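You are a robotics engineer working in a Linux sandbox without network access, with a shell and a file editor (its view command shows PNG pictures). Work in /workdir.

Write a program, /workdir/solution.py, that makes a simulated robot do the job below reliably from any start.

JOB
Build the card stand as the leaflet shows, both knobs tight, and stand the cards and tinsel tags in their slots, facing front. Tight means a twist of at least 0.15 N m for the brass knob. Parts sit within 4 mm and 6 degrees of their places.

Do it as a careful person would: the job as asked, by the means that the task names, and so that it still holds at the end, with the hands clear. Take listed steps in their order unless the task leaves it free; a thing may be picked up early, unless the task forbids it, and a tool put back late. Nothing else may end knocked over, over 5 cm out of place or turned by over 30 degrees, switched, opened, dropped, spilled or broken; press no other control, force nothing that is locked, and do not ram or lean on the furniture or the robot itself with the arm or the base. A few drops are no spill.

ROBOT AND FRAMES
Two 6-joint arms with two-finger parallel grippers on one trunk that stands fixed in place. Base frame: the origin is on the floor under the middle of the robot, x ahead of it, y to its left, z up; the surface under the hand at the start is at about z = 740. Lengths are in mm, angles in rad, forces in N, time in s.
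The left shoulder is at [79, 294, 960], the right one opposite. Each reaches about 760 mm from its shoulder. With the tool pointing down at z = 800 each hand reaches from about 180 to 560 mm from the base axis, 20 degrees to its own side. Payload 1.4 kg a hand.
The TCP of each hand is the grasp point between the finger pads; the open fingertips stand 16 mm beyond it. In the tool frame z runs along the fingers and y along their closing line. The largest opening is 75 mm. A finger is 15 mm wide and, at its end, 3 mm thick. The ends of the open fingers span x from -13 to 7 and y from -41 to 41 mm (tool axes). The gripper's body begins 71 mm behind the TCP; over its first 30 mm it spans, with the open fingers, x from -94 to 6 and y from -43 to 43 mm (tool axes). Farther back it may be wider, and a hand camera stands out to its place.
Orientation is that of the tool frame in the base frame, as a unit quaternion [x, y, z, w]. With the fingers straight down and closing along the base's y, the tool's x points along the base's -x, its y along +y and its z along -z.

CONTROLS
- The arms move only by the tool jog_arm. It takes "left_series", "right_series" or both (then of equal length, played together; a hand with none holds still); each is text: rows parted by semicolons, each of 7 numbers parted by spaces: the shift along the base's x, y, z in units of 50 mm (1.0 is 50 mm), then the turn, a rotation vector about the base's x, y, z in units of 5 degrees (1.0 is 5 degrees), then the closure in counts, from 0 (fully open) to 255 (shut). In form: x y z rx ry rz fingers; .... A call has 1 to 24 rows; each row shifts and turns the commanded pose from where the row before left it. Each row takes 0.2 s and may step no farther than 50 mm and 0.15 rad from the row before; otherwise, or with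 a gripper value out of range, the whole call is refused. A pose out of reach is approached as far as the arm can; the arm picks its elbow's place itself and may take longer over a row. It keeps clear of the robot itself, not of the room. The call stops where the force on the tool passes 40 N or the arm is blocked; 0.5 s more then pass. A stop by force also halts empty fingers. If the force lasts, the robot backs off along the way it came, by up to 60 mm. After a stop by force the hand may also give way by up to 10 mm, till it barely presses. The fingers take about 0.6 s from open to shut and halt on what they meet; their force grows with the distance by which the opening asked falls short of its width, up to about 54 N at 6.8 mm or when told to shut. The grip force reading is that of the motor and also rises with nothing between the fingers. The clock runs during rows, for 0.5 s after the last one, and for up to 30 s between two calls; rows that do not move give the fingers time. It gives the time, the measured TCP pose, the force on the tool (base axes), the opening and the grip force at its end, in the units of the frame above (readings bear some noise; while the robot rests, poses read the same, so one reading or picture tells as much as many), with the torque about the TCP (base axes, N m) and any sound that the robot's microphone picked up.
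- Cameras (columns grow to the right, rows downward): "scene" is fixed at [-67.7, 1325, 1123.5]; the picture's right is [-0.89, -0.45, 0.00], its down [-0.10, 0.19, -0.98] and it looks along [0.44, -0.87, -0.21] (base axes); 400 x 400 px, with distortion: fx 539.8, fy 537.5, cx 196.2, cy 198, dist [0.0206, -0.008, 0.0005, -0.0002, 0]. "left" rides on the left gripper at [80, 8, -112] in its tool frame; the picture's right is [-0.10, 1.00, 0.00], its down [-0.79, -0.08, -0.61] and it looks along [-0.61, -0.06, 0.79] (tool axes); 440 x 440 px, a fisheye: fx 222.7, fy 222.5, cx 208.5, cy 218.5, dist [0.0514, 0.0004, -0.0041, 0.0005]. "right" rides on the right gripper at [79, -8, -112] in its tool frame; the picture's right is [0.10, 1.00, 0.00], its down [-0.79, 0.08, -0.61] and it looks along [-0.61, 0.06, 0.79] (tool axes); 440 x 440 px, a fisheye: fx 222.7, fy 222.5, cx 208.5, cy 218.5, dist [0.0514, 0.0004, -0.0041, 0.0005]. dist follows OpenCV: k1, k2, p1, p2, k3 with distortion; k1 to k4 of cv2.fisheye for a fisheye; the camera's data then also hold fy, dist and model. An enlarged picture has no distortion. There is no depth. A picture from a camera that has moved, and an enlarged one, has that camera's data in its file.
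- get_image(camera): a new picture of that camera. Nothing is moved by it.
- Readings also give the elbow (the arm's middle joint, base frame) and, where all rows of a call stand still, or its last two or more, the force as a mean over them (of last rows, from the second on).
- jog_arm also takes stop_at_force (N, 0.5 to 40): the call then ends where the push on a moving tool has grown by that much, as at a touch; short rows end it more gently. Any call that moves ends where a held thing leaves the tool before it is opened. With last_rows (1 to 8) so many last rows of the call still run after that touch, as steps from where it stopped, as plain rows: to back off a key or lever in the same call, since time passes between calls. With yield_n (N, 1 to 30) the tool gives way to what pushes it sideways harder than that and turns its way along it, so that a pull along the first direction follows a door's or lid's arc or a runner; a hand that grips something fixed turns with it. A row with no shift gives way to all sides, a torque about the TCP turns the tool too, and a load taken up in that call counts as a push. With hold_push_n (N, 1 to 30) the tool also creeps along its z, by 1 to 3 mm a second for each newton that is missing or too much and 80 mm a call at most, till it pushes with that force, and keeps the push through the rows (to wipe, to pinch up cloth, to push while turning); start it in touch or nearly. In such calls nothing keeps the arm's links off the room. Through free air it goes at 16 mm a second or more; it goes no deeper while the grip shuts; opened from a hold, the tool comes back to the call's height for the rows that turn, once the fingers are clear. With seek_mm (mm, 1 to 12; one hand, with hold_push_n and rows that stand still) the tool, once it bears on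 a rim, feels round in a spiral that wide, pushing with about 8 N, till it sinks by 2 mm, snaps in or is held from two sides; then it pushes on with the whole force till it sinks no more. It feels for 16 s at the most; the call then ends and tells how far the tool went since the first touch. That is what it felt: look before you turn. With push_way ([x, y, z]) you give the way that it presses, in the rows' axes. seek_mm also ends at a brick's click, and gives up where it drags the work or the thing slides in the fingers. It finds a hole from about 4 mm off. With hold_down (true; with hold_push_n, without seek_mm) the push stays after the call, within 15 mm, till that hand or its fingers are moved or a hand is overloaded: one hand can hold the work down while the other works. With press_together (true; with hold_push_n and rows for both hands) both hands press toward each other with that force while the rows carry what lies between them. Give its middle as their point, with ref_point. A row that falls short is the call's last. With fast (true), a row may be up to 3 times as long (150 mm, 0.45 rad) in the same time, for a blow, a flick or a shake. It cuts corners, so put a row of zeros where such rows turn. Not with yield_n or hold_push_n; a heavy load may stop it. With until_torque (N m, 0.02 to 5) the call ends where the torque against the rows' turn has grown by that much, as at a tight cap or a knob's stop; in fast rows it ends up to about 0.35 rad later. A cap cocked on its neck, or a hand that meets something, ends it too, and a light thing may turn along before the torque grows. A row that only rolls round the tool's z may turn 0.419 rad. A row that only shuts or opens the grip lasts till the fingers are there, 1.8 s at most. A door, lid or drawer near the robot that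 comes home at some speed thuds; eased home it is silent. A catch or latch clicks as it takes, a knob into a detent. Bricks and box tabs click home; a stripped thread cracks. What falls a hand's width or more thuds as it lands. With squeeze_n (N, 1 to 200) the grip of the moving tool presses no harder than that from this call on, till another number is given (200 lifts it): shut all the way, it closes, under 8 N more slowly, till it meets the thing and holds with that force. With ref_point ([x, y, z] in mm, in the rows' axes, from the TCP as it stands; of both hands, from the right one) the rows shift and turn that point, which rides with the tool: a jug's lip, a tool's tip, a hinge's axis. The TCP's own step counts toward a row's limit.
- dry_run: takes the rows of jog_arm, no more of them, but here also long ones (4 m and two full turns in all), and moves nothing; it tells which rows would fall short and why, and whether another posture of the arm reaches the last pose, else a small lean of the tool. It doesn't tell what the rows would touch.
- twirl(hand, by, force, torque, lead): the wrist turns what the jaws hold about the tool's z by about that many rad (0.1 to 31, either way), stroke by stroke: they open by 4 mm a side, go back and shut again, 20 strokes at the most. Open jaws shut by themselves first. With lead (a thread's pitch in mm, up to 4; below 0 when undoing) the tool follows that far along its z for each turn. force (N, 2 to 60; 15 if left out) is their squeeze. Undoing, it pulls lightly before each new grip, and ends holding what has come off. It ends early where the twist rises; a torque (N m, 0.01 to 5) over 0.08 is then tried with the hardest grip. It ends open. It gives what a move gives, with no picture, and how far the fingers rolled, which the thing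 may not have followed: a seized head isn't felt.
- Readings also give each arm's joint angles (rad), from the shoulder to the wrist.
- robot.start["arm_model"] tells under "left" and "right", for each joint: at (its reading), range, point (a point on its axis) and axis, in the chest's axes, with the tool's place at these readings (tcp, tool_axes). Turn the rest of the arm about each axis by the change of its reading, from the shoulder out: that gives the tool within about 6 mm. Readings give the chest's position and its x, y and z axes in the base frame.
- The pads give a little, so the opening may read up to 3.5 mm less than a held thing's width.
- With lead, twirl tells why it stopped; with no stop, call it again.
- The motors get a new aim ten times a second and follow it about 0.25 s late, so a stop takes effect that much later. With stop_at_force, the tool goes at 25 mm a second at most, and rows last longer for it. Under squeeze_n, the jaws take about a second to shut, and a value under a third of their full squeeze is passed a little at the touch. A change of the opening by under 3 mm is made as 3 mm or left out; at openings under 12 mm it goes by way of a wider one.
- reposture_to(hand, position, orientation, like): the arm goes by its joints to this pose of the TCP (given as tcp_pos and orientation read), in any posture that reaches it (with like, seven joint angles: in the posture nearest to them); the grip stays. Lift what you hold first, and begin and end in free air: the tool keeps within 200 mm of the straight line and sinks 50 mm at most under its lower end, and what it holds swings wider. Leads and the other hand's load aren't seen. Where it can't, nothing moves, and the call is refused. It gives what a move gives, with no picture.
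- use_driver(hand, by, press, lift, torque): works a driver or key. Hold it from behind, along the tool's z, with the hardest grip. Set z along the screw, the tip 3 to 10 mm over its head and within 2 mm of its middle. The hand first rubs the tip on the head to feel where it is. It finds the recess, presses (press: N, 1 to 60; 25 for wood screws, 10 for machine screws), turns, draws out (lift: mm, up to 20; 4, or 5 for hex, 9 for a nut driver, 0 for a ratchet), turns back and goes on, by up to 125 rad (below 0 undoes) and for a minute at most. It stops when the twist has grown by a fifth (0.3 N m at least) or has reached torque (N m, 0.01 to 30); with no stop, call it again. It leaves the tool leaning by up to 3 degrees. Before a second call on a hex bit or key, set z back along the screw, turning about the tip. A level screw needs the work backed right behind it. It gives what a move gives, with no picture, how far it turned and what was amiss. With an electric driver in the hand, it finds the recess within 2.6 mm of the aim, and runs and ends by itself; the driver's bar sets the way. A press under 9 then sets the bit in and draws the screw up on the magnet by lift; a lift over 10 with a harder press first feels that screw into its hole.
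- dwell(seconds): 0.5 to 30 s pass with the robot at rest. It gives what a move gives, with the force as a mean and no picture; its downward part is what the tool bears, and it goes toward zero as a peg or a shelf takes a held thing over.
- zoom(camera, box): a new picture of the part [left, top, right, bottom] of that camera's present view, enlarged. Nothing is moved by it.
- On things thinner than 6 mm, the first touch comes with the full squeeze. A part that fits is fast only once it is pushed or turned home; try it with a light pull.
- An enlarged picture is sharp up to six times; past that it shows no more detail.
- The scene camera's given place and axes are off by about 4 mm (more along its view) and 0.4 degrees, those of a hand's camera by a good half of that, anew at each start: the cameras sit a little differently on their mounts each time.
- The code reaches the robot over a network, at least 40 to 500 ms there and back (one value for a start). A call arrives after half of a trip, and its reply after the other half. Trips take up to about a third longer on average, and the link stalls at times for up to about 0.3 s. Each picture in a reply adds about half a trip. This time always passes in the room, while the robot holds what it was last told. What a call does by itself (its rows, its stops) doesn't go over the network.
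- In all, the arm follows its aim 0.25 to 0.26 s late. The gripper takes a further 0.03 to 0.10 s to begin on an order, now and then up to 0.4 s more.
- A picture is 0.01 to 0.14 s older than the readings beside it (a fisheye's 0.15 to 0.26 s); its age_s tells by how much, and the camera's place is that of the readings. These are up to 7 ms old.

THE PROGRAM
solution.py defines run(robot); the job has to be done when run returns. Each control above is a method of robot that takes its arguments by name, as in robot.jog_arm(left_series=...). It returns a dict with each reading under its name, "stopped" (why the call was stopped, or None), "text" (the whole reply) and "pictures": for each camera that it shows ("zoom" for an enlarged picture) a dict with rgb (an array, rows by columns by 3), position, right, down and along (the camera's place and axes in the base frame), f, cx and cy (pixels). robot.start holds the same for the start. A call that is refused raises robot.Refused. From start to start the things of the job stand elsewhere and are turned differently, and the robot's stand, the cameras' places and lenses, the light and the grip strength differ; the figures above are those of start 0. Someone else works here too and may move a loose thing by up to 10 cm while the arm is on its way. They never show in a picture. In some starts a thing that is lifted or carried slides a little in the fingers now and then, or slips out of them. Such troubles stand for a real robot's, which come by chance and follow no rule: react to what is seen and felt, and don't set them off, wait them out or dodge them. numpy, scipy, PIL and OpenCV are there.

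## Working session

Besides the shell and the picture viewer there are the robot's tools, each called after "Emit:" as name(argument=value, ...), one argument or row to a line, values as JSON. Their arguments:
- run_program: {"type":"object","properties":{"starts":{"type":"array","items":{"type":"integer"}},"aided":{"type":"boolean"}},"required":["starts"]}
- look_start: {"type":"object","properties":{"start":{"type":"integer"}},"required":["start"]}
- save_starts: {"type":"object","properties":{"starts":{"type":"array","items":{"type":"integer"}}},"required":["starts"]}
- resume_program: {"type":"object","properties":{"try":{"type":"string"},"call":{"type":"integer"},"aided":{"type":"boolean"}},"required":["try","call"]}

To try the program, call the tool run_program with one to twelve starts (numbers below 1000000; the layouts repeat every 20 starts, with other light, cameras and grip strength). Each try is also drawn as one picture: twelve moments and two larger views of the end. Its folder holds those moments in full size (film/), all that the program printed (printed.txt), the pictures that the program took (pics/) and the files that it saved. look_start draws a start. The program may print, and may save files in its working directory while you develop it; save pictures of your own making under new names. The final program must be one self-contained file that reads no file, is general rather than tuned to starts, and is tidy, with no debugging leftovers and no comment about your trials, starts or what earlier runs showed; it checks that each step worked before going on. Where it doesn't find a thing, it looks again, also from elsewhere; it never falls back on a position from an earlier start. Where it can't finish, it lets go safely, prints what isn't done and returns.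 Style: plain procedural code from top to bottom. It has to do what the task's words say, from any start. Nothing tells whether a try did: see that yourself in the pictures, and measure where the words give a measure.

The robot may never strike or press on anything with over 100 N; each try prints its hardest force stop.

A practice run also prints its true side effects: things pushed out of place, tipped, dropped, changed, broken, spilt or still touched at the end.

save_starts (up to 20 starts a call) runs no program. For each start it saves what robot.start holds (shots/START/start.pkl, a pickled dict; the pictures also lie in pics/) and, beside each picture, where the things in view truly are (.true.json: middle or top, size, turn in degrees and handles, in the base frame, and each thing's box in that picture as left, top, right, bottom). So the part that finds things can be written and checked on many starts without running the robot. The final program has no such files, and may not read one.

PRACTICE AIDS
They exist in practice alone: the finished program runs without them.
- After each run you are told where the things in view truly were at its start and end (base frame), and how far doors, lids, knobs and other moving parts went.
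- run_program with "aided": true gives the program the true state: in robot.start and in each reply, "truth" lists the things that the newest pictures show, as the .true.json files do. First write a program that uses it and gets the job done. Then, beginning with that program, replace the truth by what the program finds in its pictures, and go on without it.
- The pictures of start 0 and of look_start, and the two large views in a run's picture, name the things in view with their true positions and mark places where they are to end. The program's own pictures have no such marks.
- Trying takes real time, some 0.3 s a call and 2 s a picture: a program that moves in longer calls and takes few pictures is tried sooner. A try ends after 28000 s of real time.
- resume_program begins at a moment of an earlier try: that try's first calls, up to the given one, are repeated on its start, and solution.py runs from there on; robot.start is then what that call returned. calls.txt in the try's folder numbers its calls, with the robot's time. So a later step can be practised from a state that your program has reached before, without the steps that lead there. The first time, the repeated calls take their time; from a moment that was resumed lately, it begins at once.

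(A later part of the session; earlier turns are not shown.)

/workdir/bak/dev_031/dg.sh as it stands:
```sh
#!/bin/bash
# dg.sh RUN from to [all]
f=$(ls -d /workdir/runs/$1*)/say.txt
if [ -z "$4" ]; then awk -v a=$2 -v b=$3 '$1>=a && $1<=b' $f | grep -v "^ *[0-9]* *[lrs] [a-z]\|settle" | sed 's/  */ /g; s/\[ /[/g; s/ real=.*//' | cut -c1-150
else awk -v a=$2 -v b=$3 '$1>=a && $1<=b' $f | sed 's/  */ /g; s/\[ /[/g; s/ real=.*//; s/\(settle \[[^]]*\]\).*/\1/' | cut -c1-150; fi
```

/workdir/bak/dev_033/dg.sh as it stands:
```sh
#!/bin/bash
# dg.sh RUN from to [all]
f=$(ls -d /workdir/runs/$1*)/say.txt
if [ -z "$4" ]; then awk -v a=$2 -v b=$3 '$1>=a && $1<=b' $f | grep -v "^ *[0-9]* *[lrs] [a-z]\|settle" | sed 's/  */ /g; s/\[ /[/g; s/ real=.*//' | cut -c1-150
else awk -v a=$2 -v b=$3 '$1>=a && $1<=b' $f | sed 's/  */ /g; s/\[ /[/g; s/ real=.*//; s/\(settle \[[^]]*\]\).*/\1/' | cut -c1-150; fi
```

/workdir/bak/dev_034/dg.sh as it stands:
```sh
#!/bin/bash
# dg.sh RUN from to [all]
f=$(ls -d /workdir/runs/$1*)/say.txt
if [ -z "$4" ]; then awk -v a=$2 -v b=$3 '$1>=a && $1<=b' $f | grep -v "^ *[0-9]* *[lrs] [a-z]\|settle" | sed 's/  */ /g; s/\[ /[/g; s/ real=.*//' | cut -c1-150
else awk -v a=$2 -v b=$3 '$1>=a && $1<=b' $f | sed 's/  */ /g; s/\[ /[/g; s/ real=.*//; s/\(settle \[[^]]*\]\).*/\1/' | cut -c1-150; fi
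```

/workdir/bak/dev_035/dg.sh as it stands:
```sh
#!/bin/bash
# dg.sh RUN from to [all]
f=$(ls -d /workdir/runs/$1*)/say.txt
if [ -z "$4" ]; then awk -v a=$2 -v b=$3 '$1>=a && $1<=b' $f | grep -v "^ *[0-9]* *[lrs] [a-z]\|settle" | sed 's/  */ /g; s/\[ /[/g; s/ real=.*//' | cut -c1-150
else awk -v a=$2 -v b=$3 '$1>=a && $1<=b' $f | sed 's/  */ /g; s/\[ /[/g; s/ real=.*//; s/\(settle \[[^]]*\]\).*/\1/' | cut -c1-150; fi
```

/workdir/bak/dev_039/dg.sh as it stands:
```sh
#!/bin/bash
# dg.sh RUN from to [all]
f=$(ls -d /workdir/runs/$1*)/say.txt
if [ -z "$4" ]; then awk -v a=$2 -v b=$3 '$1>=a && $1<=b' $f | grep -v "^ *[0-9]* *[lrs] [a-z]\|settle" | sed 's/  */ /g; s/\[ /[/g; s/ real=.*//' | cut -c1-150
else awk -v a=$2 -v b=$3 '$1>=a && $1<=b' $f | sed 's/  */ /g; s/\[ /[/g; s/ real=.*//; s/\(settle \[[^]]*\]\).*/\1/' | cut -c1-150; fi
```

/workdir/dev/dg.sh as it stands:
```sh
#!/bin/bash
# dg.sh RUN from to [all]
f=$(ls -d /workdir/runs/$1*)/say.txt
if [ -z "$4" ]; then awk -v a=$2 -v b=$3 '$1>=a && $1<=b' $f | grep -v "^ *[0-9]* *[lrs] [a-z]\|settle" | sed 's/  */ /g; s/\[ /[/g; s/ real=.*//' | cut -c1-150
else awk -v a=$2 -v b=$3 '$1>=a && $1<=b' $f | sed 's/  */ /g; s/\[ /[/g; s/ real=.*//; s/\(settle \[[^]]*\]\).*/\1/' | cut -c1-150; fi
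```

```bash
cd /workdir/dev; cat p6_look.py
```

```text
# ---------------------------------------------------------------- looking

def zoom_box(lens, points, border=12):
    """The square of a camera's view that just holds these points, if it is worth enlarging."""
    size = lens["image"].shape[0]
    uv = np.clip(project(lens, points), 0, size)
    side = int(max(np.ptp(uv, axis=0).max() + 2 * border, 80))
    left, top = (int(v) for v in np.clip((uv.min(0) + uv.max(0) - side) / 2, 0, size - side))
    return [left, top, left + side, top + side] if side < 245 else None


def take_picture(camera, points=None, border=12):
    """A picture from a camera, enlarged so that it just shows these points of the room."""
    part = points is not None and zoom_box(now.lenses[camera], apply(inv(pose_of(camera + " camera")), points), border)
    if part:
        return prepare(now.robot.zoom(camera=camera, box=part)["pictures"]["zoom"], now.gains[camera])
    return prepare(now.robot.get_image(camera=camera)["pictures"][camera], now.gains[camera])


def balance(camera, pic):
    """Sets the camera's gains by the colour of the table. Gives the picture anew."""
    eye = pose_of(camera + " camera")
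    points = apply(inv(eye), now.rng.uniform((200, -500, TABLE_Z), (700, 600, TABLE_Z), (1500, 3)))
    uv = project(pic, points)
    bare = in_picture(pic, uv) & (cast(view_from(eye)[1], unit(points), eye[2, :3])[0] > np.linalg.norm(points, axis=1) - 1)
    now.gains[camera] = now.gains[camera] * WOOD / np.median(sample(pic, uv[None])[0][bare], axis=0)
    return prepare(pic, now.gains[camera])


def corners_of(*names):
    return np.vstack([blocks_of([placed(name)])[:, 6:, :3].reshape(-1, 3) for name in names])


def view_from(camera_pose):
    """The names of the things, the scene in a camera's axes, and where up is."""
    names, scene = world_scene()
    return names, [(model, inv(camera_pose) @ T) for model, T in scene], camera_pose[2, :3]


def is_card(name):
    return now.things[name].kind.endswith(("card", "tag"))


def fit_thing(camera, pic, name, whole=False, extra=0.0):
    """Fits a thing (whole: with all that rides on it; the bar always with its posts) to a picture, without taking the result in."""
    names, scene, up = view_from(pose_of(camera + " camera"))
    group = [names.index(n) for n in riders(name) if whole or n == name or name == "bar" and now.things[n].kind == "post"]
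    _, slope, cov = relation(name, camera + " camera")
    step, information, matched, weight = fit_model([pic], scene, group, up, cov + extra)
    index = group[0]
    scene[index] = scene[index][0], scene[index][1] @ step_pose(step)
    expected, seen = seen_colours(pic, scene, index, up)
    colour = colour_match(seen, expected).mean() if len(seen) > 8 else 0.5
    return SimpleNamespace(name=name, slope=slope, cov=cov + extra, step=step, pose=pose_of(name) @ step_pose(step),
                           information=information, matched=matched, weight=weight, colour=colour, whole=whole and len(group) > 1,
                           merit=weight * (matched - 0.5) * colour,
                           good=matched > 0.45 and weight > 2 and colour > (0.1 if is_card(name) else 0.2))


def tempered(information, name, whole=False):
    """What is left of a fit's information when the errors of the models are allowed for.
    Pictures tell little of how a slim thing is turned about its own axis."""
    floor = spread(1.0, 0.4) if whole else spread(0.15, (0.08, 0.08, 30 if now.things[name].kind in ("post", "knob") else 0.08))
    return np.linalg.solve(2 * np.eye(6) + information @ floor, information)


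def take_in(fit):
    prior, raw = fit.cov + spread(0.02, 0.01), fit.information + spread(1e-4, 1e-2)
    correct(fit.slope, fit.step + np.linalg.solve(raw, np.linalg.solve(prior, fit.step)), tempered(raw, fit.name, fit.whole))


def best_guess(camera, pic, name, guesses, beat=0.0, axis=None):
    """Fits a thing from each of these (parent, pose, covariance), and keeps the best fit if it is good enough,
    and if the picture shows where the thing lies along this axis."""
    thing = now.things[name]
    best = beat, None, thing.parent, thing.pose, now.cov.copy()
    room = fixtures(riders(name) + ["rack"], now.furniture[:1 if name in HOLDERS else 4])      # the rack has slots
    for guess in guesses:
        put(name, *guess)
        fit = fit_thing(camera, pic, name, whole=True)
        own_share = guess[2] @ np.linalg.solve(fit.cov, fit.step)
        inside = gap(blocks_of([(MODELS[thing.kind], pose_of(name) @ step_pose(own_share))]), room) < -9
        shown = axis is None or np.linalg.solve(np.eye(6) + fit.cov @ fit.information, fit.cov)[axis, axis] < fit.cov[axis, axis] / 3
        if fit.good and fit.merit > best[0] and shown and not inside:
            best = fit.merit, fit, thing.parent, thing.pose, now.cov.copy()
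    _, fit, thing.parent, thing.pose, now.cov = best
    if fit:
        now.cov[thing.at, thing.at] *= 3
        take_in(fit)
    return fit


def check_slots(camera, pic, name):
    """A beam's edges fit whichever way up it is, so this looks for the face whose middle line is dark."""
    names, scene, up = view_from(pose_of(camera + " camera"))
    (model, C), turns, darkness = scene[names.index(name)], (0, 180, 90, -90), []
    middle = shift(0, 0, model["high"][2] / 2)
    for turn in turns:
        face = C @ middle @ turn_y(turn) @ (shift(0, 0, 11) if turn % 180 else middle)
        points = apply(face, [(x, s * y, 0) for y in (12, 21, 30, 50, 60, 70) for s in (-1, 1) for x in (-7, 7, -2, -1, 0, 1, 2)])
        uv = project(pic, points)
        shown = in_picture(pic, uv) & (cast(scene, unit(points), up)[0] > np.linalg.norm(points, axis=1) - 1)
        across = unit(project(pic, points[::7] + face[:3, 1]) - uv[::7])[:, ::-1] * (-1, 1)
        wide = np.abs(((uv[1::7] - uv[::7]) * across).sum(1)) > 5
        levels = sample(pic, uv.reshape(12, 7, 2)).sum(2)[shown.reshape(12, 7).all(1) & wide] + 60
        darkness.append(1 - np.median(levels[:, 2:].min(1) / levels[:, :2].min(1)) if len(levels) > 3 else 0.14)
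    if max(darkness) > darkness[0] + 0.13:
        relabel(name, middle @ turn_y(turns[np.argmax(darkness)]) @ inv(middle))
        loosen(name, spread(2, 2))
        raise Trouble("the slots of the %s face another way" % name)


def measure(camera, pic, name, whole=False):
    """Corrects what is known of a thing from a picture, allowing for more play if it fits badly. Gives the fit."""
    thing, fit = now.things[name], fit_thing(camera, pic, name, whole)
    if fit.matched < 0.66 and fit.weight > 5 and thing.parent != camera:      # a hand sees what it holds edge-on
        for scale in (2, 12) if thing.parent in HANDS else (2,):
            extra = scale * play_of(name)
            moved = fit_thing(camera, pic, name, whole, extra)
            if moved.good and moved.matched > max(fit.matched + 0.12, 0.72 * fit.good):
                loosen(name, extra)
                if name == "base" and riders(name)[1:]:
                    doubt_posture(camera, name, 3 * extra)
                fit = moved
                break
    long = thing.kind in BEAMS and holder_of(name) != "base" or thing.kind == "post" and thing.parent in HANDS
    if long and fit.weight > 6 and thing.parent != camera:
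        # Long edges fit wherever along them the model lies, and the holding hand does not see the ends.
        slides = [(0, y, 0) for y in range(15, 91, 15)] if thing.kind in BEAMS else [(0, 0, z) for z in (4, 8)]
        doubt = spread((1, 8, 3), 1.5) if thing.kind in BEAMS else spread((1.5, 1.5, 2.5), 1.5)
        along = [(thing.parent, thing.pose @ shift(*np.multiply(way, s)), doubt) for way in slides for s in (-1, 1)]
        slid = best_guess(camera, pic, name, along, max(fit.merit, 0) + 1 + 0.04 * fit.weight, np.argmax(slides[0]))
        if slid:
            say("   slid", name)
            return slid
    if fit.good:
        take_in(fit)
        if thing.kind in BEAMS and holder_of(name) != "base":
            check_slots(camera, pic, name)
    return fit


def ends_of(name):
    """The two points of a part's foot that have to meet its seat."""
    kind = now.things[name].kind
    half = min(MODELS[kind]["high"][1], 148 if kind == "bar" else 118)
    return np.array([(0, -half, 0), (0, half, 0)])


def doubt_about(names, information=0.0):
    """How unsure (mm) the ends of the first thing are against the others, or else in the room, given this further
    information on the steps of the things and of a camera."""
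    poses, slopes = zip(*map(locate, names))
    cov = block_diag(np.vstack(slopes) @ now.cov @ np.vstack(slopes).T, spread(3, 0.5))
    cov = np.linalg.solve(np.eye(len(cov)) + np.dot(cov, information), cov)
    variances = []
    for end in ends_of(names[0]):
        point, slope = poses[0] @ shift(*end), np.zeros((3, len(cov)))
        slope[:, :6] = adjoint(shift(*-end))[:3]
        if len(names) > 1:
            k = 1 + np.argmin([np.linalg.norm((T - point)[:2, 3]) for T in poses[1:]])
            slope[:, 6 * k:6 * k + 6] = -adjoint(inv(point) @ poses[k])[:3]
        variances.append(np.diag(slope @ cov @ slope.T) @ (1, 0.7, 0.3))
    return np.sqrt(np.mean(variances))


def choose_view(hand, names, points, stay, busy, lowest):
    """Joint angles at which the hand's camera, showing these points, tells most about the first thing's place among the others.
    It keeps away from the poses (busy) that the other hand is about to take, and looks down by at least so many degrees."""
    room, start = fixtures(), joints_now(hand)
    rival = np.concatenate([arm_blocks(other(hand))] + [blocks_of(arm_links(other(hand), joints_for(other(hand), T)[0], 44)) for T in busy])
    middle, mount, lens = points.mean(0), now.things[hand + " camera"].pose, now.lenses[hand]
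    size, opening = np.linalg.norm(points - middle, axis=1).max(), now.arms[hand].opening
    candidates = [(0.0, start)] if stay and clearance(hand, start, opening, room, rival) > 20 else []
    for k in range(4000):
        azimuth, elevation, distance = now.rng.uniform((-115, lowest, 190), (115, 70, 270 + min(k / 6, 280)))
        pose = shift(*middle) @ turn_z(azimuth) @ turn_y(elevation) @ shift(-distance - 0.4 * size, 0, 0)
        pose = pose @ turn_y(90) @ turn_z(90) @ turn_x(-now.rng.uniform(12, 28)) @ turn_y(now.rng.uniform(-15, 15))
        q, margin = joints_for(hand, pose @ inv(mount))
        if margin > 0.1 and clearance(hand, q, opening, room, rival) > 30:
            candidates.append((0.4 + np.linalg.norm((q - start) * LEVERS) / 1500, q))
            if len(candidates) == 24:
                break
    all_names, scene = world_scene()
    own = len(all_names) + 2 + 4 * HANDS.index(hand)
    best = np.inf, start
    for cost, q in candidates:
        scene[own:own + 4] = arm_links(hand, q, opening)
        camera = scene[own][1] @ mount
        view, seen = [(model, inv(camera) @ T) for model, T in scene], apply(inv(camera), points)
        part = np.array(zoom_box(lens, seen) or (0, 0, 440, 440))
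        zoom, information = max(1, 330 / (part[2] - part[0])), np.zeros((6 * len(names) + 6,) * 2)
        for k, index in enumerate(map(all_names.index, names)):
            found = edge_points(lens, view, [index], camera[2, :3])
            if found:
                shown = np.all((found["uv"] > part[:2]) & (found["uv"] < part[2:]), axis=1)
                J = found["J"][shown] * zoom * np.sqrt(found["share"][shown, None])
                slope = np.hstack([np.eye(6, 6 * len(names), 6 * k), -adjoint(inv(view[index][1]))])
                information += slope.T @ tempered(J.T @ J, names[k]) @ slope
        cost += 30 * np.mean(~in_picture(lens, project(lens, seen), 10)) + 7 * np.log(doubt_about(names, information) + 0.2)
        best = min(best, (cost, q), key=lambda b: b[0])
    return best[1]


def go_and_view(hand, names, points, stay=True, busy=(), lowest=5):
    """Takes the hand's camera to a good view, without disturbing the other arm."""
    for _ in range(3):
        view = choose_view(hand, names, points, stay, busy, lowest)
        if np.abs(view - joints_now(hand)).max() < 0.01:
            return
        path = find_path(hand, view, (28, 16))
        if path is not None:
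            return follow(hand, path[1:])


# ---------------------------------------------------------------- finding things

def ways_to_lie(kind, leaning=()):
    """The poses in which a thing may rest over the table's origin, or lean by one of these angles."""
    if kind in HOLDERS:
        return [np.eye(4)]
    rests = []
    for turn in (0, 90, -90, 180) if kind in BEAMS else {"knob": (0, 90), "side": (90, -90, 0, *leaning)}.get(kind, (90, -90)):
        corners = apply(turn_y(turn), MODELS[kind]["blocks"][:, 6:, :3].reshape(-1, 3))
        middle = (corners.min(0) + corners.max(0)) / 2
        rests.append(shift(-middle[0], -middle[1], -corners[:, 2].min()) @ turn_y(turn))
    return rests


def search(camera, pic, name, middle, reach, headings=np.arange(0, 360, 3), raised=0.0):
    """Looks for a thing anywhere within reach of a point; raised is how far over the table it may lie."""
    kind, eye = now.things[name].kind, pose_of(camera + " camera")
    group = [(MODELS[now.things[n].kind], inv(pose_of(name)) @ pose_of(n)) for n in riders(name)]
    seen_from = eye[:3, 3] - (*middle, TABLE_Z) if np.ptp(headings) < 90 else np.array([0, 0, 3000.0])
    rests, beam, found = [shift(0, 0, raised / 2) @ rest for rest in ways_to_lie(kind, (25, -25, 50, -50))], kind in BEAMS, []
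    for rest in rests[:1] if beam else rests:
        pattern = template([(model, rest @ T) for model, T in group], seen_from)
        turns = headings[headings < 180] if beam else headings[::120 if rest[2, 2] > 0.9 else 10] if kind == "knob" else headings
        for score, T in search_plane(pic, eye, pattern, middle, reach, turns, 6):
            found += [(score, T, each) for each in (rests if beam else [rest])]
    found.sort(key=lambda guess: -guess[0])
    doubt = spread((15, 15, 0.3 + raised / 2), (0.05 + raised / 6, 0.05 + raised / 6, 3))
    guesses = [(score, (None, T @ rest, adjoint(inv(rest)) @ doubt @ adjoint(inv(rest)).T)) for score, T, rest in found[:12]]
    first = [guess for score, guess in guesses if score > 0.9 * found[0][0]]
    others = [guess for score, guess in guesses[len(first):] if score > 0.6 * found[0][0]]
    here = fit_thing(camera, pic, name, whole=True)
    beat = here.good * here.merit * (1.3 if now.things[name].parent else 0.99)
    return best_guess(camera, pic, name, first, beat) or best_guess(camera, pic, name, others, beat) or here.good and measure(
        camera, pic, name, whole=True)


def holder_of(name):
    """The thing on the table, or the hand, that carries this one; or else itself."""
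    parent = None if name in HANDS else now.things[name].parent
    return name if parent is None else holder_of(parent)


def refind(name):
    """Looks for a thing where it was and around there, from several places. One that was dropped has to show clearly,
    and from two places."""
    thing, holder, corners = now.things[name], holder_of(name), corners_of(name)
    lost, last_pose = now.cov[thing.at, thing.at][0, 0] > 400, thing.pose
    for attempt in range(1, 9) if lost else range(4):
        free, aside = [hand for hand in HANDS if not now.arms[hand].held], now.rng.normal(0, (60, 120, 0)) * (attempt > 4)
        hand = sorted(free, key=lambda hand: -SIDE[hand] * corners[0, 1])[attempt // 2 % len(free)]
        points = np.vstack([corners + aside + np.multiply((x, y, 0), 45 * min(attempt, 3)) for x in (-1, 1) for y in (-1, 1)])
        loosen(holder, play_of(holder))
        if attempt:
            park(other(hand))
        go_and_view(hand, [name], points, attempt == 0, lowest=42 if attempt % 2 or lost else 5)
        pic = take_picture(hand, points, 40)
        if holder != "base":
            measure(hand, pic, "base", whole=True)
        if holder in HOLDERS:
            place = pose_of(holder)
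            fit = measure(hand, pic, holder, whole=True)
            if not fit.good or fit.matched < 0.66:
                fit = search(hand, pic, holder, place[:2, 3], 130, heading(place) + np.arange(-30, 31, 3))
            if name != holder:
                fit = measure(hand, pic, name)
            if fit and fit.good and fit.matched > 0.62 - 0.06 * attempt:
                return
            if attempt == 0 or name == holder:
                continue
        fit = search(hand, pic, name, points.mean(0)[:2], 130 + 50 * min(attempt, 3), raised=18)
        if fit and lost:
            go_and_view(hand, [name], corners_of(name), False, lowest=30)
            fit = measure(hand, take_picture(hand, corners_of(name), 30), name)
            say("   second look", fit.matched, fit.weight)
        if fit and (not lost or fit.good and fit.matched > 0.86 - 0.025 * attempt and fit.weight > 5):
            return
        if lost:
            put(name, None, last_pose, spread(30, 20))
    raise Trouble("cannot find the " + name)


def lay_out():
    """Enters all things, still out of sight, with the places that they have in their holders."""
    for k, kind in enumerate(["base", "rack", "post tray", "red rail", "green rail", "blue rail", "bar"]):
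        add_thing(kind, kind, None, shift(3000 + 500 * k, 0, 0), spread(1, 1))
    in_slot = spread((0.6, 0.7, 0.3), (0.2, 2.0, 0.5))
    for k in range(2):
        add_thing("side %d" % k, "side", "rack", shift(80 * k, 0, 6), in_slot)
        add_thing("post %d" % k, "post", "post tray", shift(44 * k - 22, 99, 13) @ turn_x(90), spread((1, 0.5, 2), (0.3, 0.5, 1)))
        add_thing("knob %d" % k, "knob", "post tray", shift(22 - 44 * k, -136, 8), spread((1, 1, 0.5), (1, 1, 0.1)))
    for k in range(7):
        add_thing("tag %d" % k, "white tag", "rack", shift(43 * k - 17.5, 123, 6) @ turn_y(-1), in_slot)
    for kind, x, y in (("navy card", 175, 0), ("yellow card", 230, 0), ("winter card", 292, 43)):
        add_thing(kind, kind, "rack", shift(x, y, 6), in_slot)


def survey():
    """Finds the base, the holders and the loose beams, from further places as long as one is missing."""
    tilts = np.arange(-30, 31, 3)
    wanted = {"base": ((500, 30), 180, tilts, 0), "rack": ((310, -340), 170, tilts, 0), "post tray": ((300, 80), 190, tilts, 0)}
    wanted.update({name: ((450, 300), 380, np.arange(0, 180, 3), 18) for name in BEAMS})
    views = [("left", (335, 130, 995), -15, 18, ["base"]), ("left", (380, 420, 995), 10, 15, BEAMS),
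             ("right", (300, -330, 995), 0, 20, ["rack"]), ("right", (335, -130, 995), 20, 18, ["base", "post tray"]),
             ("left", (300, 180, 985), -30, 8, wanted), ("right", (400, -200, 985), 10, 25, wanted),
             ("left", (450, 330, 985), 20, 25, wanted), ("right", (260, -300, 975), -10, 8, wanted),
             ("left", (420, 100, 985), -20, 25, wanted), ("left", (300, 480, 975), 30, 10, wanted)]
    found, balanced = [], []
    for k, (hand, place, yaw, pitch, names) in enumerate(views):
        if k > 3 and len(found) == len(wanted):
            break
        travel(hand, joints_for(hand, tool_pose(place, yaw, pitch, yaw))[0])
        pic = take_picture(hand)
        if hand not in balanced:
            pic = balance(hand, pic)
            balanced.append(hand)
        for name in found:
            if name not in BEAMS:
                measure(hand, pic, name, whole=True)
        found += [name for name in names if name not in found and search(hand, pic, name, *wanted[name])]
    if len(found) < len(wanted):
        raise Trouble("cannot find the " + ", ".join(name for name in wanted if name not in found))
    now.table_front = min(corners_of("rack", "post tray")[:, 0])
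    now.furniture += [(LEAFLET, shift(*pose_of("base")[:3, 3])), (TUB, pose_of("rack"))]


def sort_tags():
    """Tells the three green tags from the four white ones by the share of green in their faces."""
    tags, shares, neither = ["tag %d" % k for k in range(7)], {}, 0.1
    for name in tags[3:] + tags * 2:
        if name in shares:
            continue
        go_and_view("right", [name], corners_of(*tags[tags.index(name):][:4]), False)
        pic = take_picture("right")
        measure("right", pic, "rack", whole=True)
        names, scene, up = view_from(pose_of("right camera"))
        for tag in tags:
            expected, seen = seen_colours(pic, scene, names.index(tag), up, 1000)
            face = seen[expected[:, 2] > 0.6 * expected[:, 0]] + 10
            if len(face) > 120 and unit(inv(scene[names.index(tag)][1])[:3, 3])[0] < -0.3:
                shares[tag] = max(shares.get(tag, 0), np.mean(face[:, 1] > 1.6 * face[:, 0]))
        values = np.array([shares.get(tag, neither) for tag in tags])
        say("   greenness", 10 * values)
        if np.sum(values > neither) == 3 or np.sum(values < neither) == 4:
            break
    for k in np.argsort(values)[-3:]:
        now.things[tags[k]].kind = "green tag"
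```

```bash
cd /workdir/dev; ./dg.sh 046_start113 853 884 all; grep -n "def play_of" -A22 p*_*.py; grep -n "def park" -A25 p*_*.py
```

```text
 853 l green rail m0.75 w27.4 c0.75 [0.2 0.0 0.1 | 0.0 -0.3 0.1] 
 853 l tag 5 m0.88 w36.2 c0.26 [-0.8 0.1 -0.5 | -0.6 0.1 0.1] 
 853 seated? tag 5 [-0.1 0.3 0.3 | -0.2 0.4 -0.4] [0.5 0.2]
 853 == do_step tag 1 t=1846
 856 l rack m0.81 w91.0 c0.69 [-1.9 1.9 2.4 | -0.2 -0.2 -0.1] 
 856 l tag 1 m0.82 w16.2 c0.51 [-0.4 -0.3 0.4 | 0.1 -0.7 0.1] 
 856 close_on left tag 1 pad [0. 0. 87.] z [0. -0.3 -1. ]
 857 settle [-0.9 -0.4 -1.4 | -0.4 0.2 0.3]
 858 settle [1.0 -0.7 1.8 | 0.1 0.4 0.1]
 860 glide [1.5 -2.9 38.3 | -0.5 -0.1 -0.1] [-50.3 -50.8] [1.1, -4.6, 0.1]
 860 == insert left tag 1 t=1865
 863 l red rail m0.92 w18.0 c0.79 [1.1 -0.0 -0.1 | -0.0 -0.2 -0.0] 
 863 l tag 1 m0.75 w15.1 c0.46 [-0.1 0.0 0.8 | -0.1 -0.1 0.2] 
 864 r red rail m0.97 w46.4 c0.70 [1.2 -0.8 0.5 | 0.1 0.1 -0.2] 
 864 r tag 1 m0.96 w28.9 c0.59 [0.1 0.4 1.6 | -0.2 -0.0 -0.1] 
 864 doubt 0.7524042939096083
 864 doubt 0.7524042939096083
 865 settle [0.7 -1.4 1.7 | -0.4 -0.1 -0.0]
 866 l red rail m0.99 w23.6 c0.57 [-0.1 -1.6 0.5 | -0.1 0.2 -0.1] 
 866 l tag 1 m0.63 w16.4 c0.49 [-0.2 0.4 0.1 | 0.1 0.1 0.0] 
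 867 r red rail m0.93 w45.0 c0.69 [-0.1 -0.2 -0.5 | -0.0 0.0 -0.1] 
 867 r tag 1 m0.88 w32.5 c0.59 [0.1 0.1 -0.0 | -0.0 -0.1 0.2] 
 868 settle [0.4 -1.3 1.0 | -0.2 -0.1 0.0]
 869 glide [-3.8 33.2 11.4 | -4.0 0.5 0.1] [16.3 11.4] [-1.2, 1.9, 5.9]
 870 glide [3.0 -0.2 26.3 | -0.0 -0.5 -0.3] [26.3 26.2] [-0.4, 0.8, -1.3]
 871 settle [0.9 -0.7 0.7 | -0.1 -0.1 0.1]
 872 l red rail m0.84 w29.0 c0.55 [-0.3 -0.1 0.4 | -0.2 -0.2 -0.5] 
 872 l tag 1 m0.62 w16.3 c0.50 [-0.1 0.2 0.3 | -0.0 0.0 -0.0] 
 873 r red rail m0.90 w45.2 c0.69 [0.7 2.1 1.7 | -1.5 0.5 -0.4] 
 873 r tag 1 m0.88 w31.5 c0.58 [0.0 0.4 -0.2 | 0.2 0.0 -0.0] 
 874 settle [-0.6 0.5 -0.2 | -0.1 0.0 0.4]
 875 glide [-1.0 32.5 7.8 | -4.3 0.1 -0.1] [13.1 7.8] [1.5, 0.4, 1.4]
 876 glide [-0.5 36.8 6.2 | -0.2 0.1 -0.4] [6.5 6.2] [0.2, -1.1, -0.8]
 877 glide [-1.1 -1.1 1.3 | -0.5 0.0 -0.2] [1.6 1. ] [-0.5, 0.4, 2.9]
 878 l red rail m0.69 w21.9 c0.49 [-1.3 -2.4 1.6 | -0.2 -0.1 -0.1] 
 878 l tag 1 m0.73 w12.1 c0.46 [0.0 0.3 0.2 | 0.1 -0.0 0.0] 
 879 r red rail m0.89 w41.8 c0.69 [0.3 0.2 0.0 | -0.1 -0.3 0.0] 
 879 r tag 1 m0.90 w24.6 c0.49 [0.0 -0.8 -0.1 | -0.3 0.0 0.1] 
 879 seated? tag 1 [-0.1 0.6 0.0 | -0.5 0.5 0.0] [0.3 -0.3]
 883 r red rail m0.81 w38.8 c0.71 [0.2 0.1 -0.1 | 0.0 -0.0 -0.0] 
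 883 r tag 1 m0.89 w33.5 c0.54 [-0.1 -0.9 0.6 | 0.3 -3.1 0.0] 
 883 seated? tag 1 [-0.0 0.0 0.6 | -0.2 -2.6 0.1] [0.7 0.5]
 883 == do_step tag 2 t=1910
p4_world.py:107:def play_of(name):
p4_world.py-108-    """How a thing may move unnoticed: in the fingers, on the table, or in its slot."""
p4_world.py-109-    thing = now.things[name]
p4_world.py-110-    if thing.parent in HANDS:
p4_world.py-111-        turn = adjoint(inv(thing.pose) @ PAD)
p4_world.py-112-        return turn @ spread((2, 0.05, 2), (0.05, 4, 0.05)) @ turn.T
p4_world.py-113-    if thing.parent is None:
p4_world.py-114-        turn = adjoint(inv(frame(thing.pose[:3, :3])))
p4_world.py-115-        return turn @ spread((4, 4, 0.1 if thing.kind == "base" else 4), (0.02, 0.02, 1.2) if thing.kind == "base" else 1.5) @ turn.T
p4_world.py-116-    return spread((1, 2, 3), (2, 2.5, 1))
p4_world.py-117-
p4_world.py-118-
p4_world.py-119-def attach(name, parent):
p4_world.py-120-    """The thing rides on another parent from now on."""
p4_world.py-121-    thing = now.things[name]
p4_world.py-122-    thing.pose, slope, _ = relation(name, parent)
p4_world.py-123-    thing.parent = parent
p4_world.py-124-    now.cov[thing.at] = slope @ now.cov
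p4_world.py-125-    now.cov[:, thing.at] = now.cov @ slope.T
p4_world.py-126-
p4_world.py-127-
p4_world.py-128-def put(name, parent, pose, cov):
p4_world.py-129-    """Forgets where the thing was."""
p5_motion.py:193:def park_joints(hand):
p5_motion.py-194-    return joints_for(hand, tool_pose((270, 440 * SIDE[hand], 1010), 15 * SIDE[hand], 20, 15 * SIDE[hand]))[0]
p5_motion.py-195-
p5_motion.py-196-
p5_motion.py:197:def park(hand):
p5_motion.py-198-    path = find_path(hand, park_joints(hand))
p5_motion.py-199-    if path is not None and np.abs(path[0] - path[-1]).max() > 0.1:
p5_motion.py-200-        follow(hand, path[1:])
p5_motion.py-201-
p5_motion.py-202-
p5_motion.py-203-def travel(hand, goal, alone=False):
p5_motion.py-204-    """Takes the arm to these joint angles; unless alone, the other arm moves aside if it is in the way."""
p5_motion.py-205-    cramped = not alone and gap(blocks_of(arm_links(hand, goal, 40)), arm_blocks(other(hand))) < 100
p5_motion.py-206-    path = None if cramped else find_path(hand, goal, (28, 16))
p5_motion.py-207-    if path is None:
p5_motion.py-208-        if not alone:
p5_motion.py-209-            park(other(hand))
p5_motion.py-210-        path = find_path(hand, goal)
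p5_motion.py-211-    if path is None:
p5_motion.py-212-        raise Trouble("no free way for the %s arm" % hand)
p5_motion.py-213-    follow(hand, path[1:])
p5_motion.py-214-
p5_motion.py-215-
p5_motion.py-216-def bend_elbow(hand):
p5_motion.py-217-    """An elbow that has gone through its straight position comes back only while the hand sinks at full stretch."""
p5_motion.py-218-    q, stops = read_joints(hand), [(0, 0), (-0.47, 0), (-0.15, 0.17), (-0.39, 0.6)]
p5_motion.py-219-    if q[2] < 0.28:
p5_motion.py-220-        turns = np.vstack([np.linspace(a, b, 9)[1:] for a, b in zip(stops, stops[1:])])
p5_motion.py-221-        send({hand: [arm_pose(hand, within_limits(q + (0, lift, bend, -lift - bend, 0, 0))) for lift, bend in turns]})
p5_motion.py-222-
```

```bash
cd /workdir/dev; tail -8 ../runs/046_start113/calls.txt | cut -c1-200; tail -12 ../runs/046_start113/say.txt | cut -c1-200; tail -5 ../runs/046_start113/printed.txt | cut -c1-200; cat p5_motion.py
```

```text
961 2067.5 s zoom
962 2072.9 s zoom
963 2077.9 s zoom
964 2080.5 s zoom
965 2087.7 s jog_arm
966 2087.7 s zoom
967 2094.0 s jog_arm
968 2097.0 s jog_arm
 964    l base        m0.60 w192.2 c0.46 [ -2.0  -0.4  -1.8 | -0.2  -0.3   0.1] 
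 964    l base        m0.61 w192.3 c0.49 [ -0.2   0.1  -1.5 | -0.2  -0.3   0.0] 
 964    l tag 4       m0.87 w25.3 c0.60 [  0.7   0.0  -0.3 | -1.1   2.6  -0.0] 
 964 == do_step tag 4 t=2058 real=3098 pics=273 cpu=197
 964    seated? tag 4 [ -0.3  -1.0   0.2 | -0.0  -1.4  -0.4] [0.2 0.2]
 964   refind tag 6
 966    r base        m0.47 w208.0 c0.50 [  0.7  -1.6  -3.9 | -0.2   0.0   1.1] 
 966    r base        m0.46 w207.8 c0.49 [  0.0  -0.1  -2.1 | -0.1  -0.1   0.1] 
 966    r tag 6       m0.86 w34.2 c0.62 [ -3.1  -0.3   0.2 |  0.4   6.3  -0.5] 
 966 == do_step tag 6 t=2088 real=3107 pics=274 cpu=202
 966    seated? tag 6 [ -1.8  -0.1  -0.1 |  0.7   0.2  -0.2] [-0.5  0.3]
 968 == end t=2097 real=3113 pics=274 cpu=202
post 0: stopped in row 12 (right hand): the held thing left the tool; the commanded pose is now the measured one
navy card: the navy card does not go in
The stand is built and all cards and tags are in.


# ---------------------------------------------------------------- keeping clear

LEVERS = np.array([600, 600, 450, 280, 230, 130])      # about how far the hand goes for a rad of each joint


class Trouble(Exception):
    """A step did not work."""


def other(hand):
    return HANDS[hand == "left"]


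def blocks_of(scene):
    """Six planes and eight corners for each block of these (model, pose)."""
    return np.concatenate([np.concatenate([m["blocks"][:, :6] @ inv(T), m["blocks"][:, 6:] @ T.T], 1) for m, T in scene])


def gap(a, b):
    """At least so far apart are two sets of blocks; below zero they overlap."""
    def outside(a, b):
        corners = b[:, 6:].transpose(1, 0, 2).reshape(-1, 4)
        return (a[:, :6].reshape(-1, 4) @ corners.T).reshape(len(a), 6, 8, len(b)).min(2).max(1)
    return np.maximum(outside(a, b), outside(b, a).T).min()


def placed(name):
    return MODELS[now.things[name].kind], pose_of(name)


def fixtures(skip=(), furniture=None):
    """The blocks of all that the hands do not hold."""
    names = [n for n, thing in now.things.items() if thing.kind and thing.parent not in HANDS and n not in skip]
    return blocks_of([placed(n) for n in names] + (furniture or now.furniture))


def arm_blocks(hand):
    arm = now.arms[hand]
    return blocks_of(arm_links(hand, joints_now(hand), arm.opening) + ([placed(arm.held)] if arm.held else []))


def clearance(hand, q, opening, room, rival=None, load=None):
    """The gap between an arm, with a load (model, pose in the tool), and the room or the other arm."""
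    links = arm_links(hand, q, opening)
    carried = [(load[0], links[0][1] @ load[1])] if load else []
    body = blocks_of(carried + links)
    least = gap(body[:-1], room)
    if rival is not None:
        least = min(least, 0.55 * (gap(body, rival) - 8))
    if load:
        least = min(least, gap(body[:len(load[0]["blocks"])], body[-3:]))
    return least


def load_of(hand):
    held = now.arms[hand].held
    return (MODELS[now.things[held].kind], now.things[held].pose) if held else None


def find_path(hand, goal, margins=(28, 16, 7, 7, 7), start=None, rival=None):
    """Joint positions that lead to the goal well clear of everything, or None. With a start and a rival's blocks,
    it is for the empty hand at a later time."""
    room, opening, load = fixtures(), 45, None
    if start is None:
        start, rival, opening, load = joints_now(hand), arm_blocks(other(hand)), now.arms[hand].opening, load_of(hand)
    ends = [(q, clearance(hand, q, opening, room, rival, load)) for q in (start, goal)]
    if ends[1][1] < -3:
        return None

    def free(q, margin):
        need = min([margin] + [g - 2 + 0.005 * margin * np.linalg.norm((q - end) * LEVERS) for end, g in ends])
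        return clearance(hand, q, opening, room, rival, load) > need

    def way_is_free(a, b, margin):
        count = int(np.linalg.norm((b - a) * LEVERS) / 14) + 2
        return all(free(a + (b - a) * k / count, margin) for k in sorted(range(1, count), key=lambda k: -(k & -k)))

    if way_is_free(start, goal, margins[0]):
        return [start, goal]
    tools = [arm_links(hand, q, opening)[0][1] for q in (start, goal)]
    for margin in margins:
        drawn = [joints_for(hand, shift(-x, 0, z) @ T @ shift(0, 0, -back))[0] for T in tools
                 for x, z, back in ((0, 35, 0), (15, 70, 0), (0, 120, 0), (40, 170, 0), (0, 0, 45), (0, 40, 80), (60, 60, 0))]
        for k in range(1600 // margin):
            between = start + (goal - start) * now.rng.choice([0, 1, now.rng.random()])
            lifted = shift(*now.rng.normal((-20, 0, 90), 45)) @ arm_links(hand, between, opening)[0][1]
            aside = now.rng.normal(size=6) * 60 / LEVERS
            drawn.append((joints_for(hand, lifted)[0], between + aside * now.rng.uniform(0.4, 2),
                          between + (park_joints(hand) - between) * now.rng.uniform(0, 0.7) + aside)[k % 3])
        drawn = np.clip(drawn, JOINT_LOW + 0.08, JOINT_HIGH - 0.08)
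        nodes, checked = np.array([start, goal] + [q for q in drawn if q[2] > 0.5 and free(q, margin)]), set()
        lengths = np.linalg.norm((nodes[:, None] - nodes) * LEVERS, axis=2)
        lengths = lengths + 50 + 0.002 * lengths ** 2
        for _ in range(400):
            total, before = dijkstra(lengths, indices=1, return_predecessors=True)
            if total[0] > 1e5:
                break
            route = [0]
            while route[-1] != 1:
                route.append(before[route[-1]])
            for i, j in zip(route, route[1:]):
                if (i, j) not in checked and not way_is_free(nodes[i], nodes[j], margin):
                    lengths[i, j] = lengths[j, i] = 1e6
                    break
                checked.add((i, j))
            else:
                for k in range(len(route) - 2, 0, -1):
                    if way_is_free(nodes[route[k - 1]], nodes[route[k + 1]], margin):
                        del route[k]
                return nodes[route]
    return None


# ---------------------------------------------------------------- moving

DEAD_BAND = np.array([5, 10, 10, 7, 6, 6]) / 1000       # friction holds each joint within this of its aim
STIFFNESS = np.array([80, 80, 80, 5, 5, 5]) * 1000.0    # N mm a rad
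BIG_JOINTS = np.array([1, 1, 1, 0, 0, 0])
UP = np.array([0, 0, 1.0])


def send(aims, **options):
    """Plays rows that lead to these aims ({hand: poses as they are read}). Tells why it was stopped."""
    steps = {hand: [(a, b[:3, 3] - a[:3, 3], rotvec(b[:3, :3] @ a[:3, :3].T)) for a, b in zip([now.arms[hand].aim] + poses, poses)]
             for hand, poses in aims.items()}
    parts = 1 + np.max([[int(max(np.linalg.norm(way) / 49, np.linalg.norm(turn) / 0.148)) for _, way, turn in each]
                        for each in steps.values()], axis=0)
    aims = {hand: [frame(rot_of(turn * k / n) @ T[:3, :3], T[:3, 3] + way * k / n)
                   for (T, way, turn), n in zip(steps[hand], parts) for k in range(1, n + 1)] for hand in aims}
    for first in range(0, max(map(len, aims.values())), 24):
        series, before = {}, {hand: read_joints(hand) for hand in HANDS}
        for hand, poses in aims.items():
            arm, rows = now.arms[hand], []
            for T in poses[first:first + 24]:
                step = [*(T[:3, 3] - arm.aim[:3, 3]) / 50, *rotvec(T[:3, :3] @ arm.aim[:3, :3].T) / (5 * DEG)]
                rows.append(" ".join("%.5f" % v for v in step) + " %d" % round(255 * (1 - arm.opening / 75)))
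                arm.aim = T
            series[hand + "_series"] = ";".join(rows)
        now.reply = now.robot.jog_arm(**series, **options)
        stopped = now.reply["stopped"] or "out of reach" in now.reply["text"] and "a pose is out of reach"
        for hand in aims:
            arm_moved(hand, np.abs(read_joints(hand) - before[hand]).sum())
            if stopped:
                now.arms[hand].aim = read_pose(hand)
        if stopped:
            return stopped
    return None


def readings_for(hand, q):
    """The joint readings at which the arm truly stands at these joint angles."""
    goal, guess = arm_links(hand, q, 0)[0][1], q - now.arms[hand].error[:6]
    T, slope = arm_truth(hand, guess)
    weight = np.array([1, 1, 1, 200, 200, 200])
    J = slope[:, :6] * weight[:, None]
    return guess + np.linalg.solve(J.T @ J + 200 * np.eye(6), J.T @ (pose_step(inv(T) @ goal) * weight))


def within_limits(q):
    return np.clip(q, JOINT_LOW + 0.01, JOINT_HIGH - 0.01)


def aims_along(hand, path, pace=1.0):
    """Aims for rows along a path of joint angles, easing in and out."""
    sag = now.arms[hand].sag
    path = [arm_joints(hand, now.arms[hand].aim)[0]] + [within_limits(readings_for(hand, q) - sag) for q in path]
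    fine = np.vstack([np.linspace(a, b, 2 + int(np.abs(b - a).max() / 0.05))[1:] for a, b in zip(path, path[1:])])
    fine = np.vstack([path[0], fine])
    poses = [arm_pose(hand, q) for q in fine]
    steps = np.array([pose_step(inv(a) @ b) for a, b in zip(poses, poses[1:])])
    rows = np.max([np.linalg.norm(steps[:, :3], axis=1) / 44, np.linalg.norm(steps[:, 3:], axis=1) / 0.135,
                   np.abs(np.diff(fine, axis=0)).max(1) / 0.2], axis=0)
    clock = np.concatenate([[0], np.cumsum(rows + 1e-6)]) / pace
    speeds = np.concatenate([[0.5], np.ones(max(0, int(clock[-1]))), [0.5, 0.2]])
    times = np.cumsum(speeds) / speeds.sum() * clock[-1]
    return [arm_pose(hand, [np.interp(t, clock, column) for column in fine.T]) for t in times]


def follow(hand, path, pace=1.0):
    play(hand, aims_along(hand, path, pace))


def straight(hand, goal, start=None):
    """Joint angles along the straight way of the tool to a pose."""
    start = pose_of(hand) if start is None else start
    step = pose_step(inv(start) @ goal)
    count = 1 + int(max(np.linalg.norm(step[:3]) / 15, np.linalg.norm(step[3:]) / 0.1))
    return [joints_for(hand, start @ step_pose(step * k / count))[0] for k in range(1, count + 1)]


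def park_joints(hand):
    return joints_for(hand, tool_pose((270, 440 * SIDE[hand], 1010), 15 * SIDE[hand], 20, 15 * SIDE[hand]))[0]


def park(hand):
    path = find_path(hand, park_joints(hand))
    if path is not None and np.abs(path[0] - path[-1]).max() > 0.1:
        follow(hand, path[1:])


def travel(hand, goal, alone=False):
    """Takes the arm to these joint angles; unless alone, the other arm moves aside if it is in the way."""
    cramped = not alone and gap(blocks_of(arm_links(hand, goal, 40)), arm_blocks(other(hand))) < 100
    path = None if cramped else find_path(hand, goal, (28, 16))
    if path is None:
        if not alone:
            park(other(hand))
        path = find_path(hand, goal)
    if path is None:
        raise Trouble("no free way for the %s arm" % hand)
    follow(hand, path[1:])


def bend_elbow(hand):
    """An elbow that has gone through its straight position comes back only while the hand sinks at full stretch."""
    q, stops = read_joints(hand), [(0, 0), (-0.47, 0), (-0.15, 0.17), (-0.39, 0.6)]
    if q[2] < 0.28:
        turns = np.vstack([np.linspace(a, b, 9)[1:] for a, b in zip(stops, stops[1:])])
        send({hand: [arm_pose(hand, within_limits(q + (0, lift, bend, -lift - bend, 0, 0))) for lift, bend in turns]})


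def set_opening(hand, opening, **options):
    now.arms[hand].opening = float(np.clip(opening, 0, 75))
    send({hand: [now.arms[hand].aim]}, **options)


def give(hand, q, point, way, push=(0, 0, 0), twist=0.0):
    """The step of the joints' aims, mostly the soft wrist's, that shifts a point which rides on the tool
    this way, and also pushes there (N) and twists about the upright (N mm)."""
    _, points, axes = arm_chain(hand, q)
    J = np.cross(axes, point - points).T
    return (J.T @ (np.linalg.solve(J / STIFFNESS @ J.T, way) + push) + axes[:, 2] * twist) / STIFFNESS


def aim_at(hand, q, extra=0.0):
    return arm_pose(hand, within_limits(readings_for(hand, q) - now.arms[hand].sag + extra))


def play(hand, aims, **options):
    stopped = send({hand: aims}, **options)
    if stopped or read_joints(hand)[2] < 0.2:
        raise Trouble(stopped or "the %s elbow is overstretched" % hand)


def miss(hand, goal, point):
    """The step from a pose that rides on the tool to where it is with the tool at its goal."""
    return pose_step(inv(pose_of(hand) @ point) @ goal @ point)


def settle(hand, goal, point, way, within, tries=3, lead_in=()):
    """Brings a pose that rides on the tool to rest where it is with the tool at its goal, ready to go on this way.
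    The big joints arrive going that way, which takes up their friction; the wrist is shaken free of its own."""
    arm, q = now.arms[hand], joints_for(hand, goal)[0]
    going = np.where(joints_for(hand, shift(*way) @ goal)[0] - q > -3e-4, 1, -1) * BIG_JOINTS
    unhindered, shifted, off = arm.sag - DEAD_BAND * (going - arm.going), np.zeros(3), np.zeros(6)
    arm.sag, arm.going = unhindered, going
    slope = np.array([joints_for(hand, shift(*axis) @ goal)[0] - q for axis in np.eye(3)]).T
    for attempt in range(tries):
        behind = -DEAD_BAND * going
        far = np.linalg.norm(miss(hand, goal, point)[:3]) > 10
        aims = aims_along(hand, list(lead_in) + [q + 3 * behind], 0.5)[:-1] if far else [aim_at(hand, q, 3 * behind)]
        for back, shake in zip((3, 2.2, 1.6, 1.1, 0.7, 0.4, 0.2, 0, 0), (25, -22, 19, -16, 13, -10, 8, -6, 0)):
            aims.append(aim_at(hand, q, back * behind + shake * (1 - BIG_JOINTS) / 1000))
        play(hand, aims)
        lead_in, before, off = (), off, miss(hand, goal, point)
        # A miss is put down to the joints' sag, but to a shift of the aim where that would take much sag.
        error = (0.95 if np.linalg.norm(off[:3]) > 2.5 and off[:3] @ before[:3] >= 0 else 0.5) * (joints_now(hand) - q)
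        drift = np.linalg.solve(slope.T @ slope + 0.007 ** 2 * np.eye(3), slope.T @ error)
        arm.sag, arm.aim, shifted = np.clip(arm.sag + error - slope @ drift, -0.06, 0.06), shift(*drift) @ arm.aim, shifted + drift
        say("     settle", pretty(off), arm.sag * 1000, drift)
        if np.all(np.abs(off[:3]) < within) and np.linalg.norm(off[3:]) < 0.8 * DEG * max(1, within[0] / 2):
            return
        if attempt and np.linalg.norm(off[:3]) > 7:
            arm.sag, arm.aim = unhindered, shift(*-shifted) @ arm.aim
            return


def creep(hand, path, extras):
    """Goes on slowly from where the arm has settled, taking up the friction of each big joint that turns back."""
    arm, aims, turned_at = now.arms[hand], [], path[0]
    for q, extra in zip(path, extras):
        going = np.where((q - turned_at) * arm.going < -0.002, -arm.going, arm.going)
        turned_at = np.where((q - turned_at) * going > 0, q, turned_at)
        arm.sag, arm.going = arm.sag - DEAD_BAND * (going - arm.going), going
        aims.append(aim_at(hand, q, extra))
    play(hand, aims)
```

```bash
cd /workdir/dev; grep -n "== do_step winter\|TROUBLE\|== end" ../runs/046_start115/say.txt | sed 's/  */ /g; s/ real=.*//' | cut -c1-130; for r in ../runs/046_start1*; do echo $r; grep -h "TROUBLE" $r/say.txt | grep "left the tool" | cut -c1-60; done
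```

```text
724: 729 TROUBLE knob 1 stopped in row 3 (right hand): the held thing left the tool; the commanded pose is now the measured one
761: 770 TROUBLE rack the right hand does not get to its grip
776: 787 == do_step winter card t=1609
783: 793 TROUBLE winter card stopped in row 9 (right hand): the held thing left the tool; the commanded pose is now the measured o
807: 828 TROUBLE winter card cannot find the winter card
827: 858 TROUBLE winter card cannot find the winter card
848: 888 TROUBLE winter card cannot find the winter card
866: 915 TROUBLE winter card cannot find the winter card
891: 949 TROUBLE winter card cannot find the winter card
913: 978 TROUBLE winter card cannot find the winter card
934:1008 TROUBLE winter card cannot find the winter card
950:1028 == end t=2132
../runs/046_start108
../runs/046_start109
../runs/046_start110
../runs/046_start111
../runs/046_start112
 692 TROUBLE knob 1 stopped in row 5 (right hand): the held 
 714 TROUBLE knob 1 stopped in row 5 (right hand): the held 
 736 TROUBLE knob 1 stopped in row 5 (right hand): the held 
 757 TROUBLE knob 1 stopped in row 5 (right hand): the held 
 779 TROUBLE knob 1 stopped in row 5 (right hand): the held 
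 801 TROUBLE knob 1 stopped in row 1 (right hand): the held 
 833 TROUBLE knob 1 stopped in row 3 (right hand): the held 
../runs/046_start113
 158 TROUBLE post 0 stopped in row 12 (right hand): the held
../runs/046_start114
../runs/046_start115
 729 TROUBLE knob 1 stopped in row 3 (right hand): the held 
 793 TROUBLE winter card stopped in row 9 (right hand): the 
../runs/046_start116
../runs/046_start117
../runs/046_start118
../runs/046_start119
```

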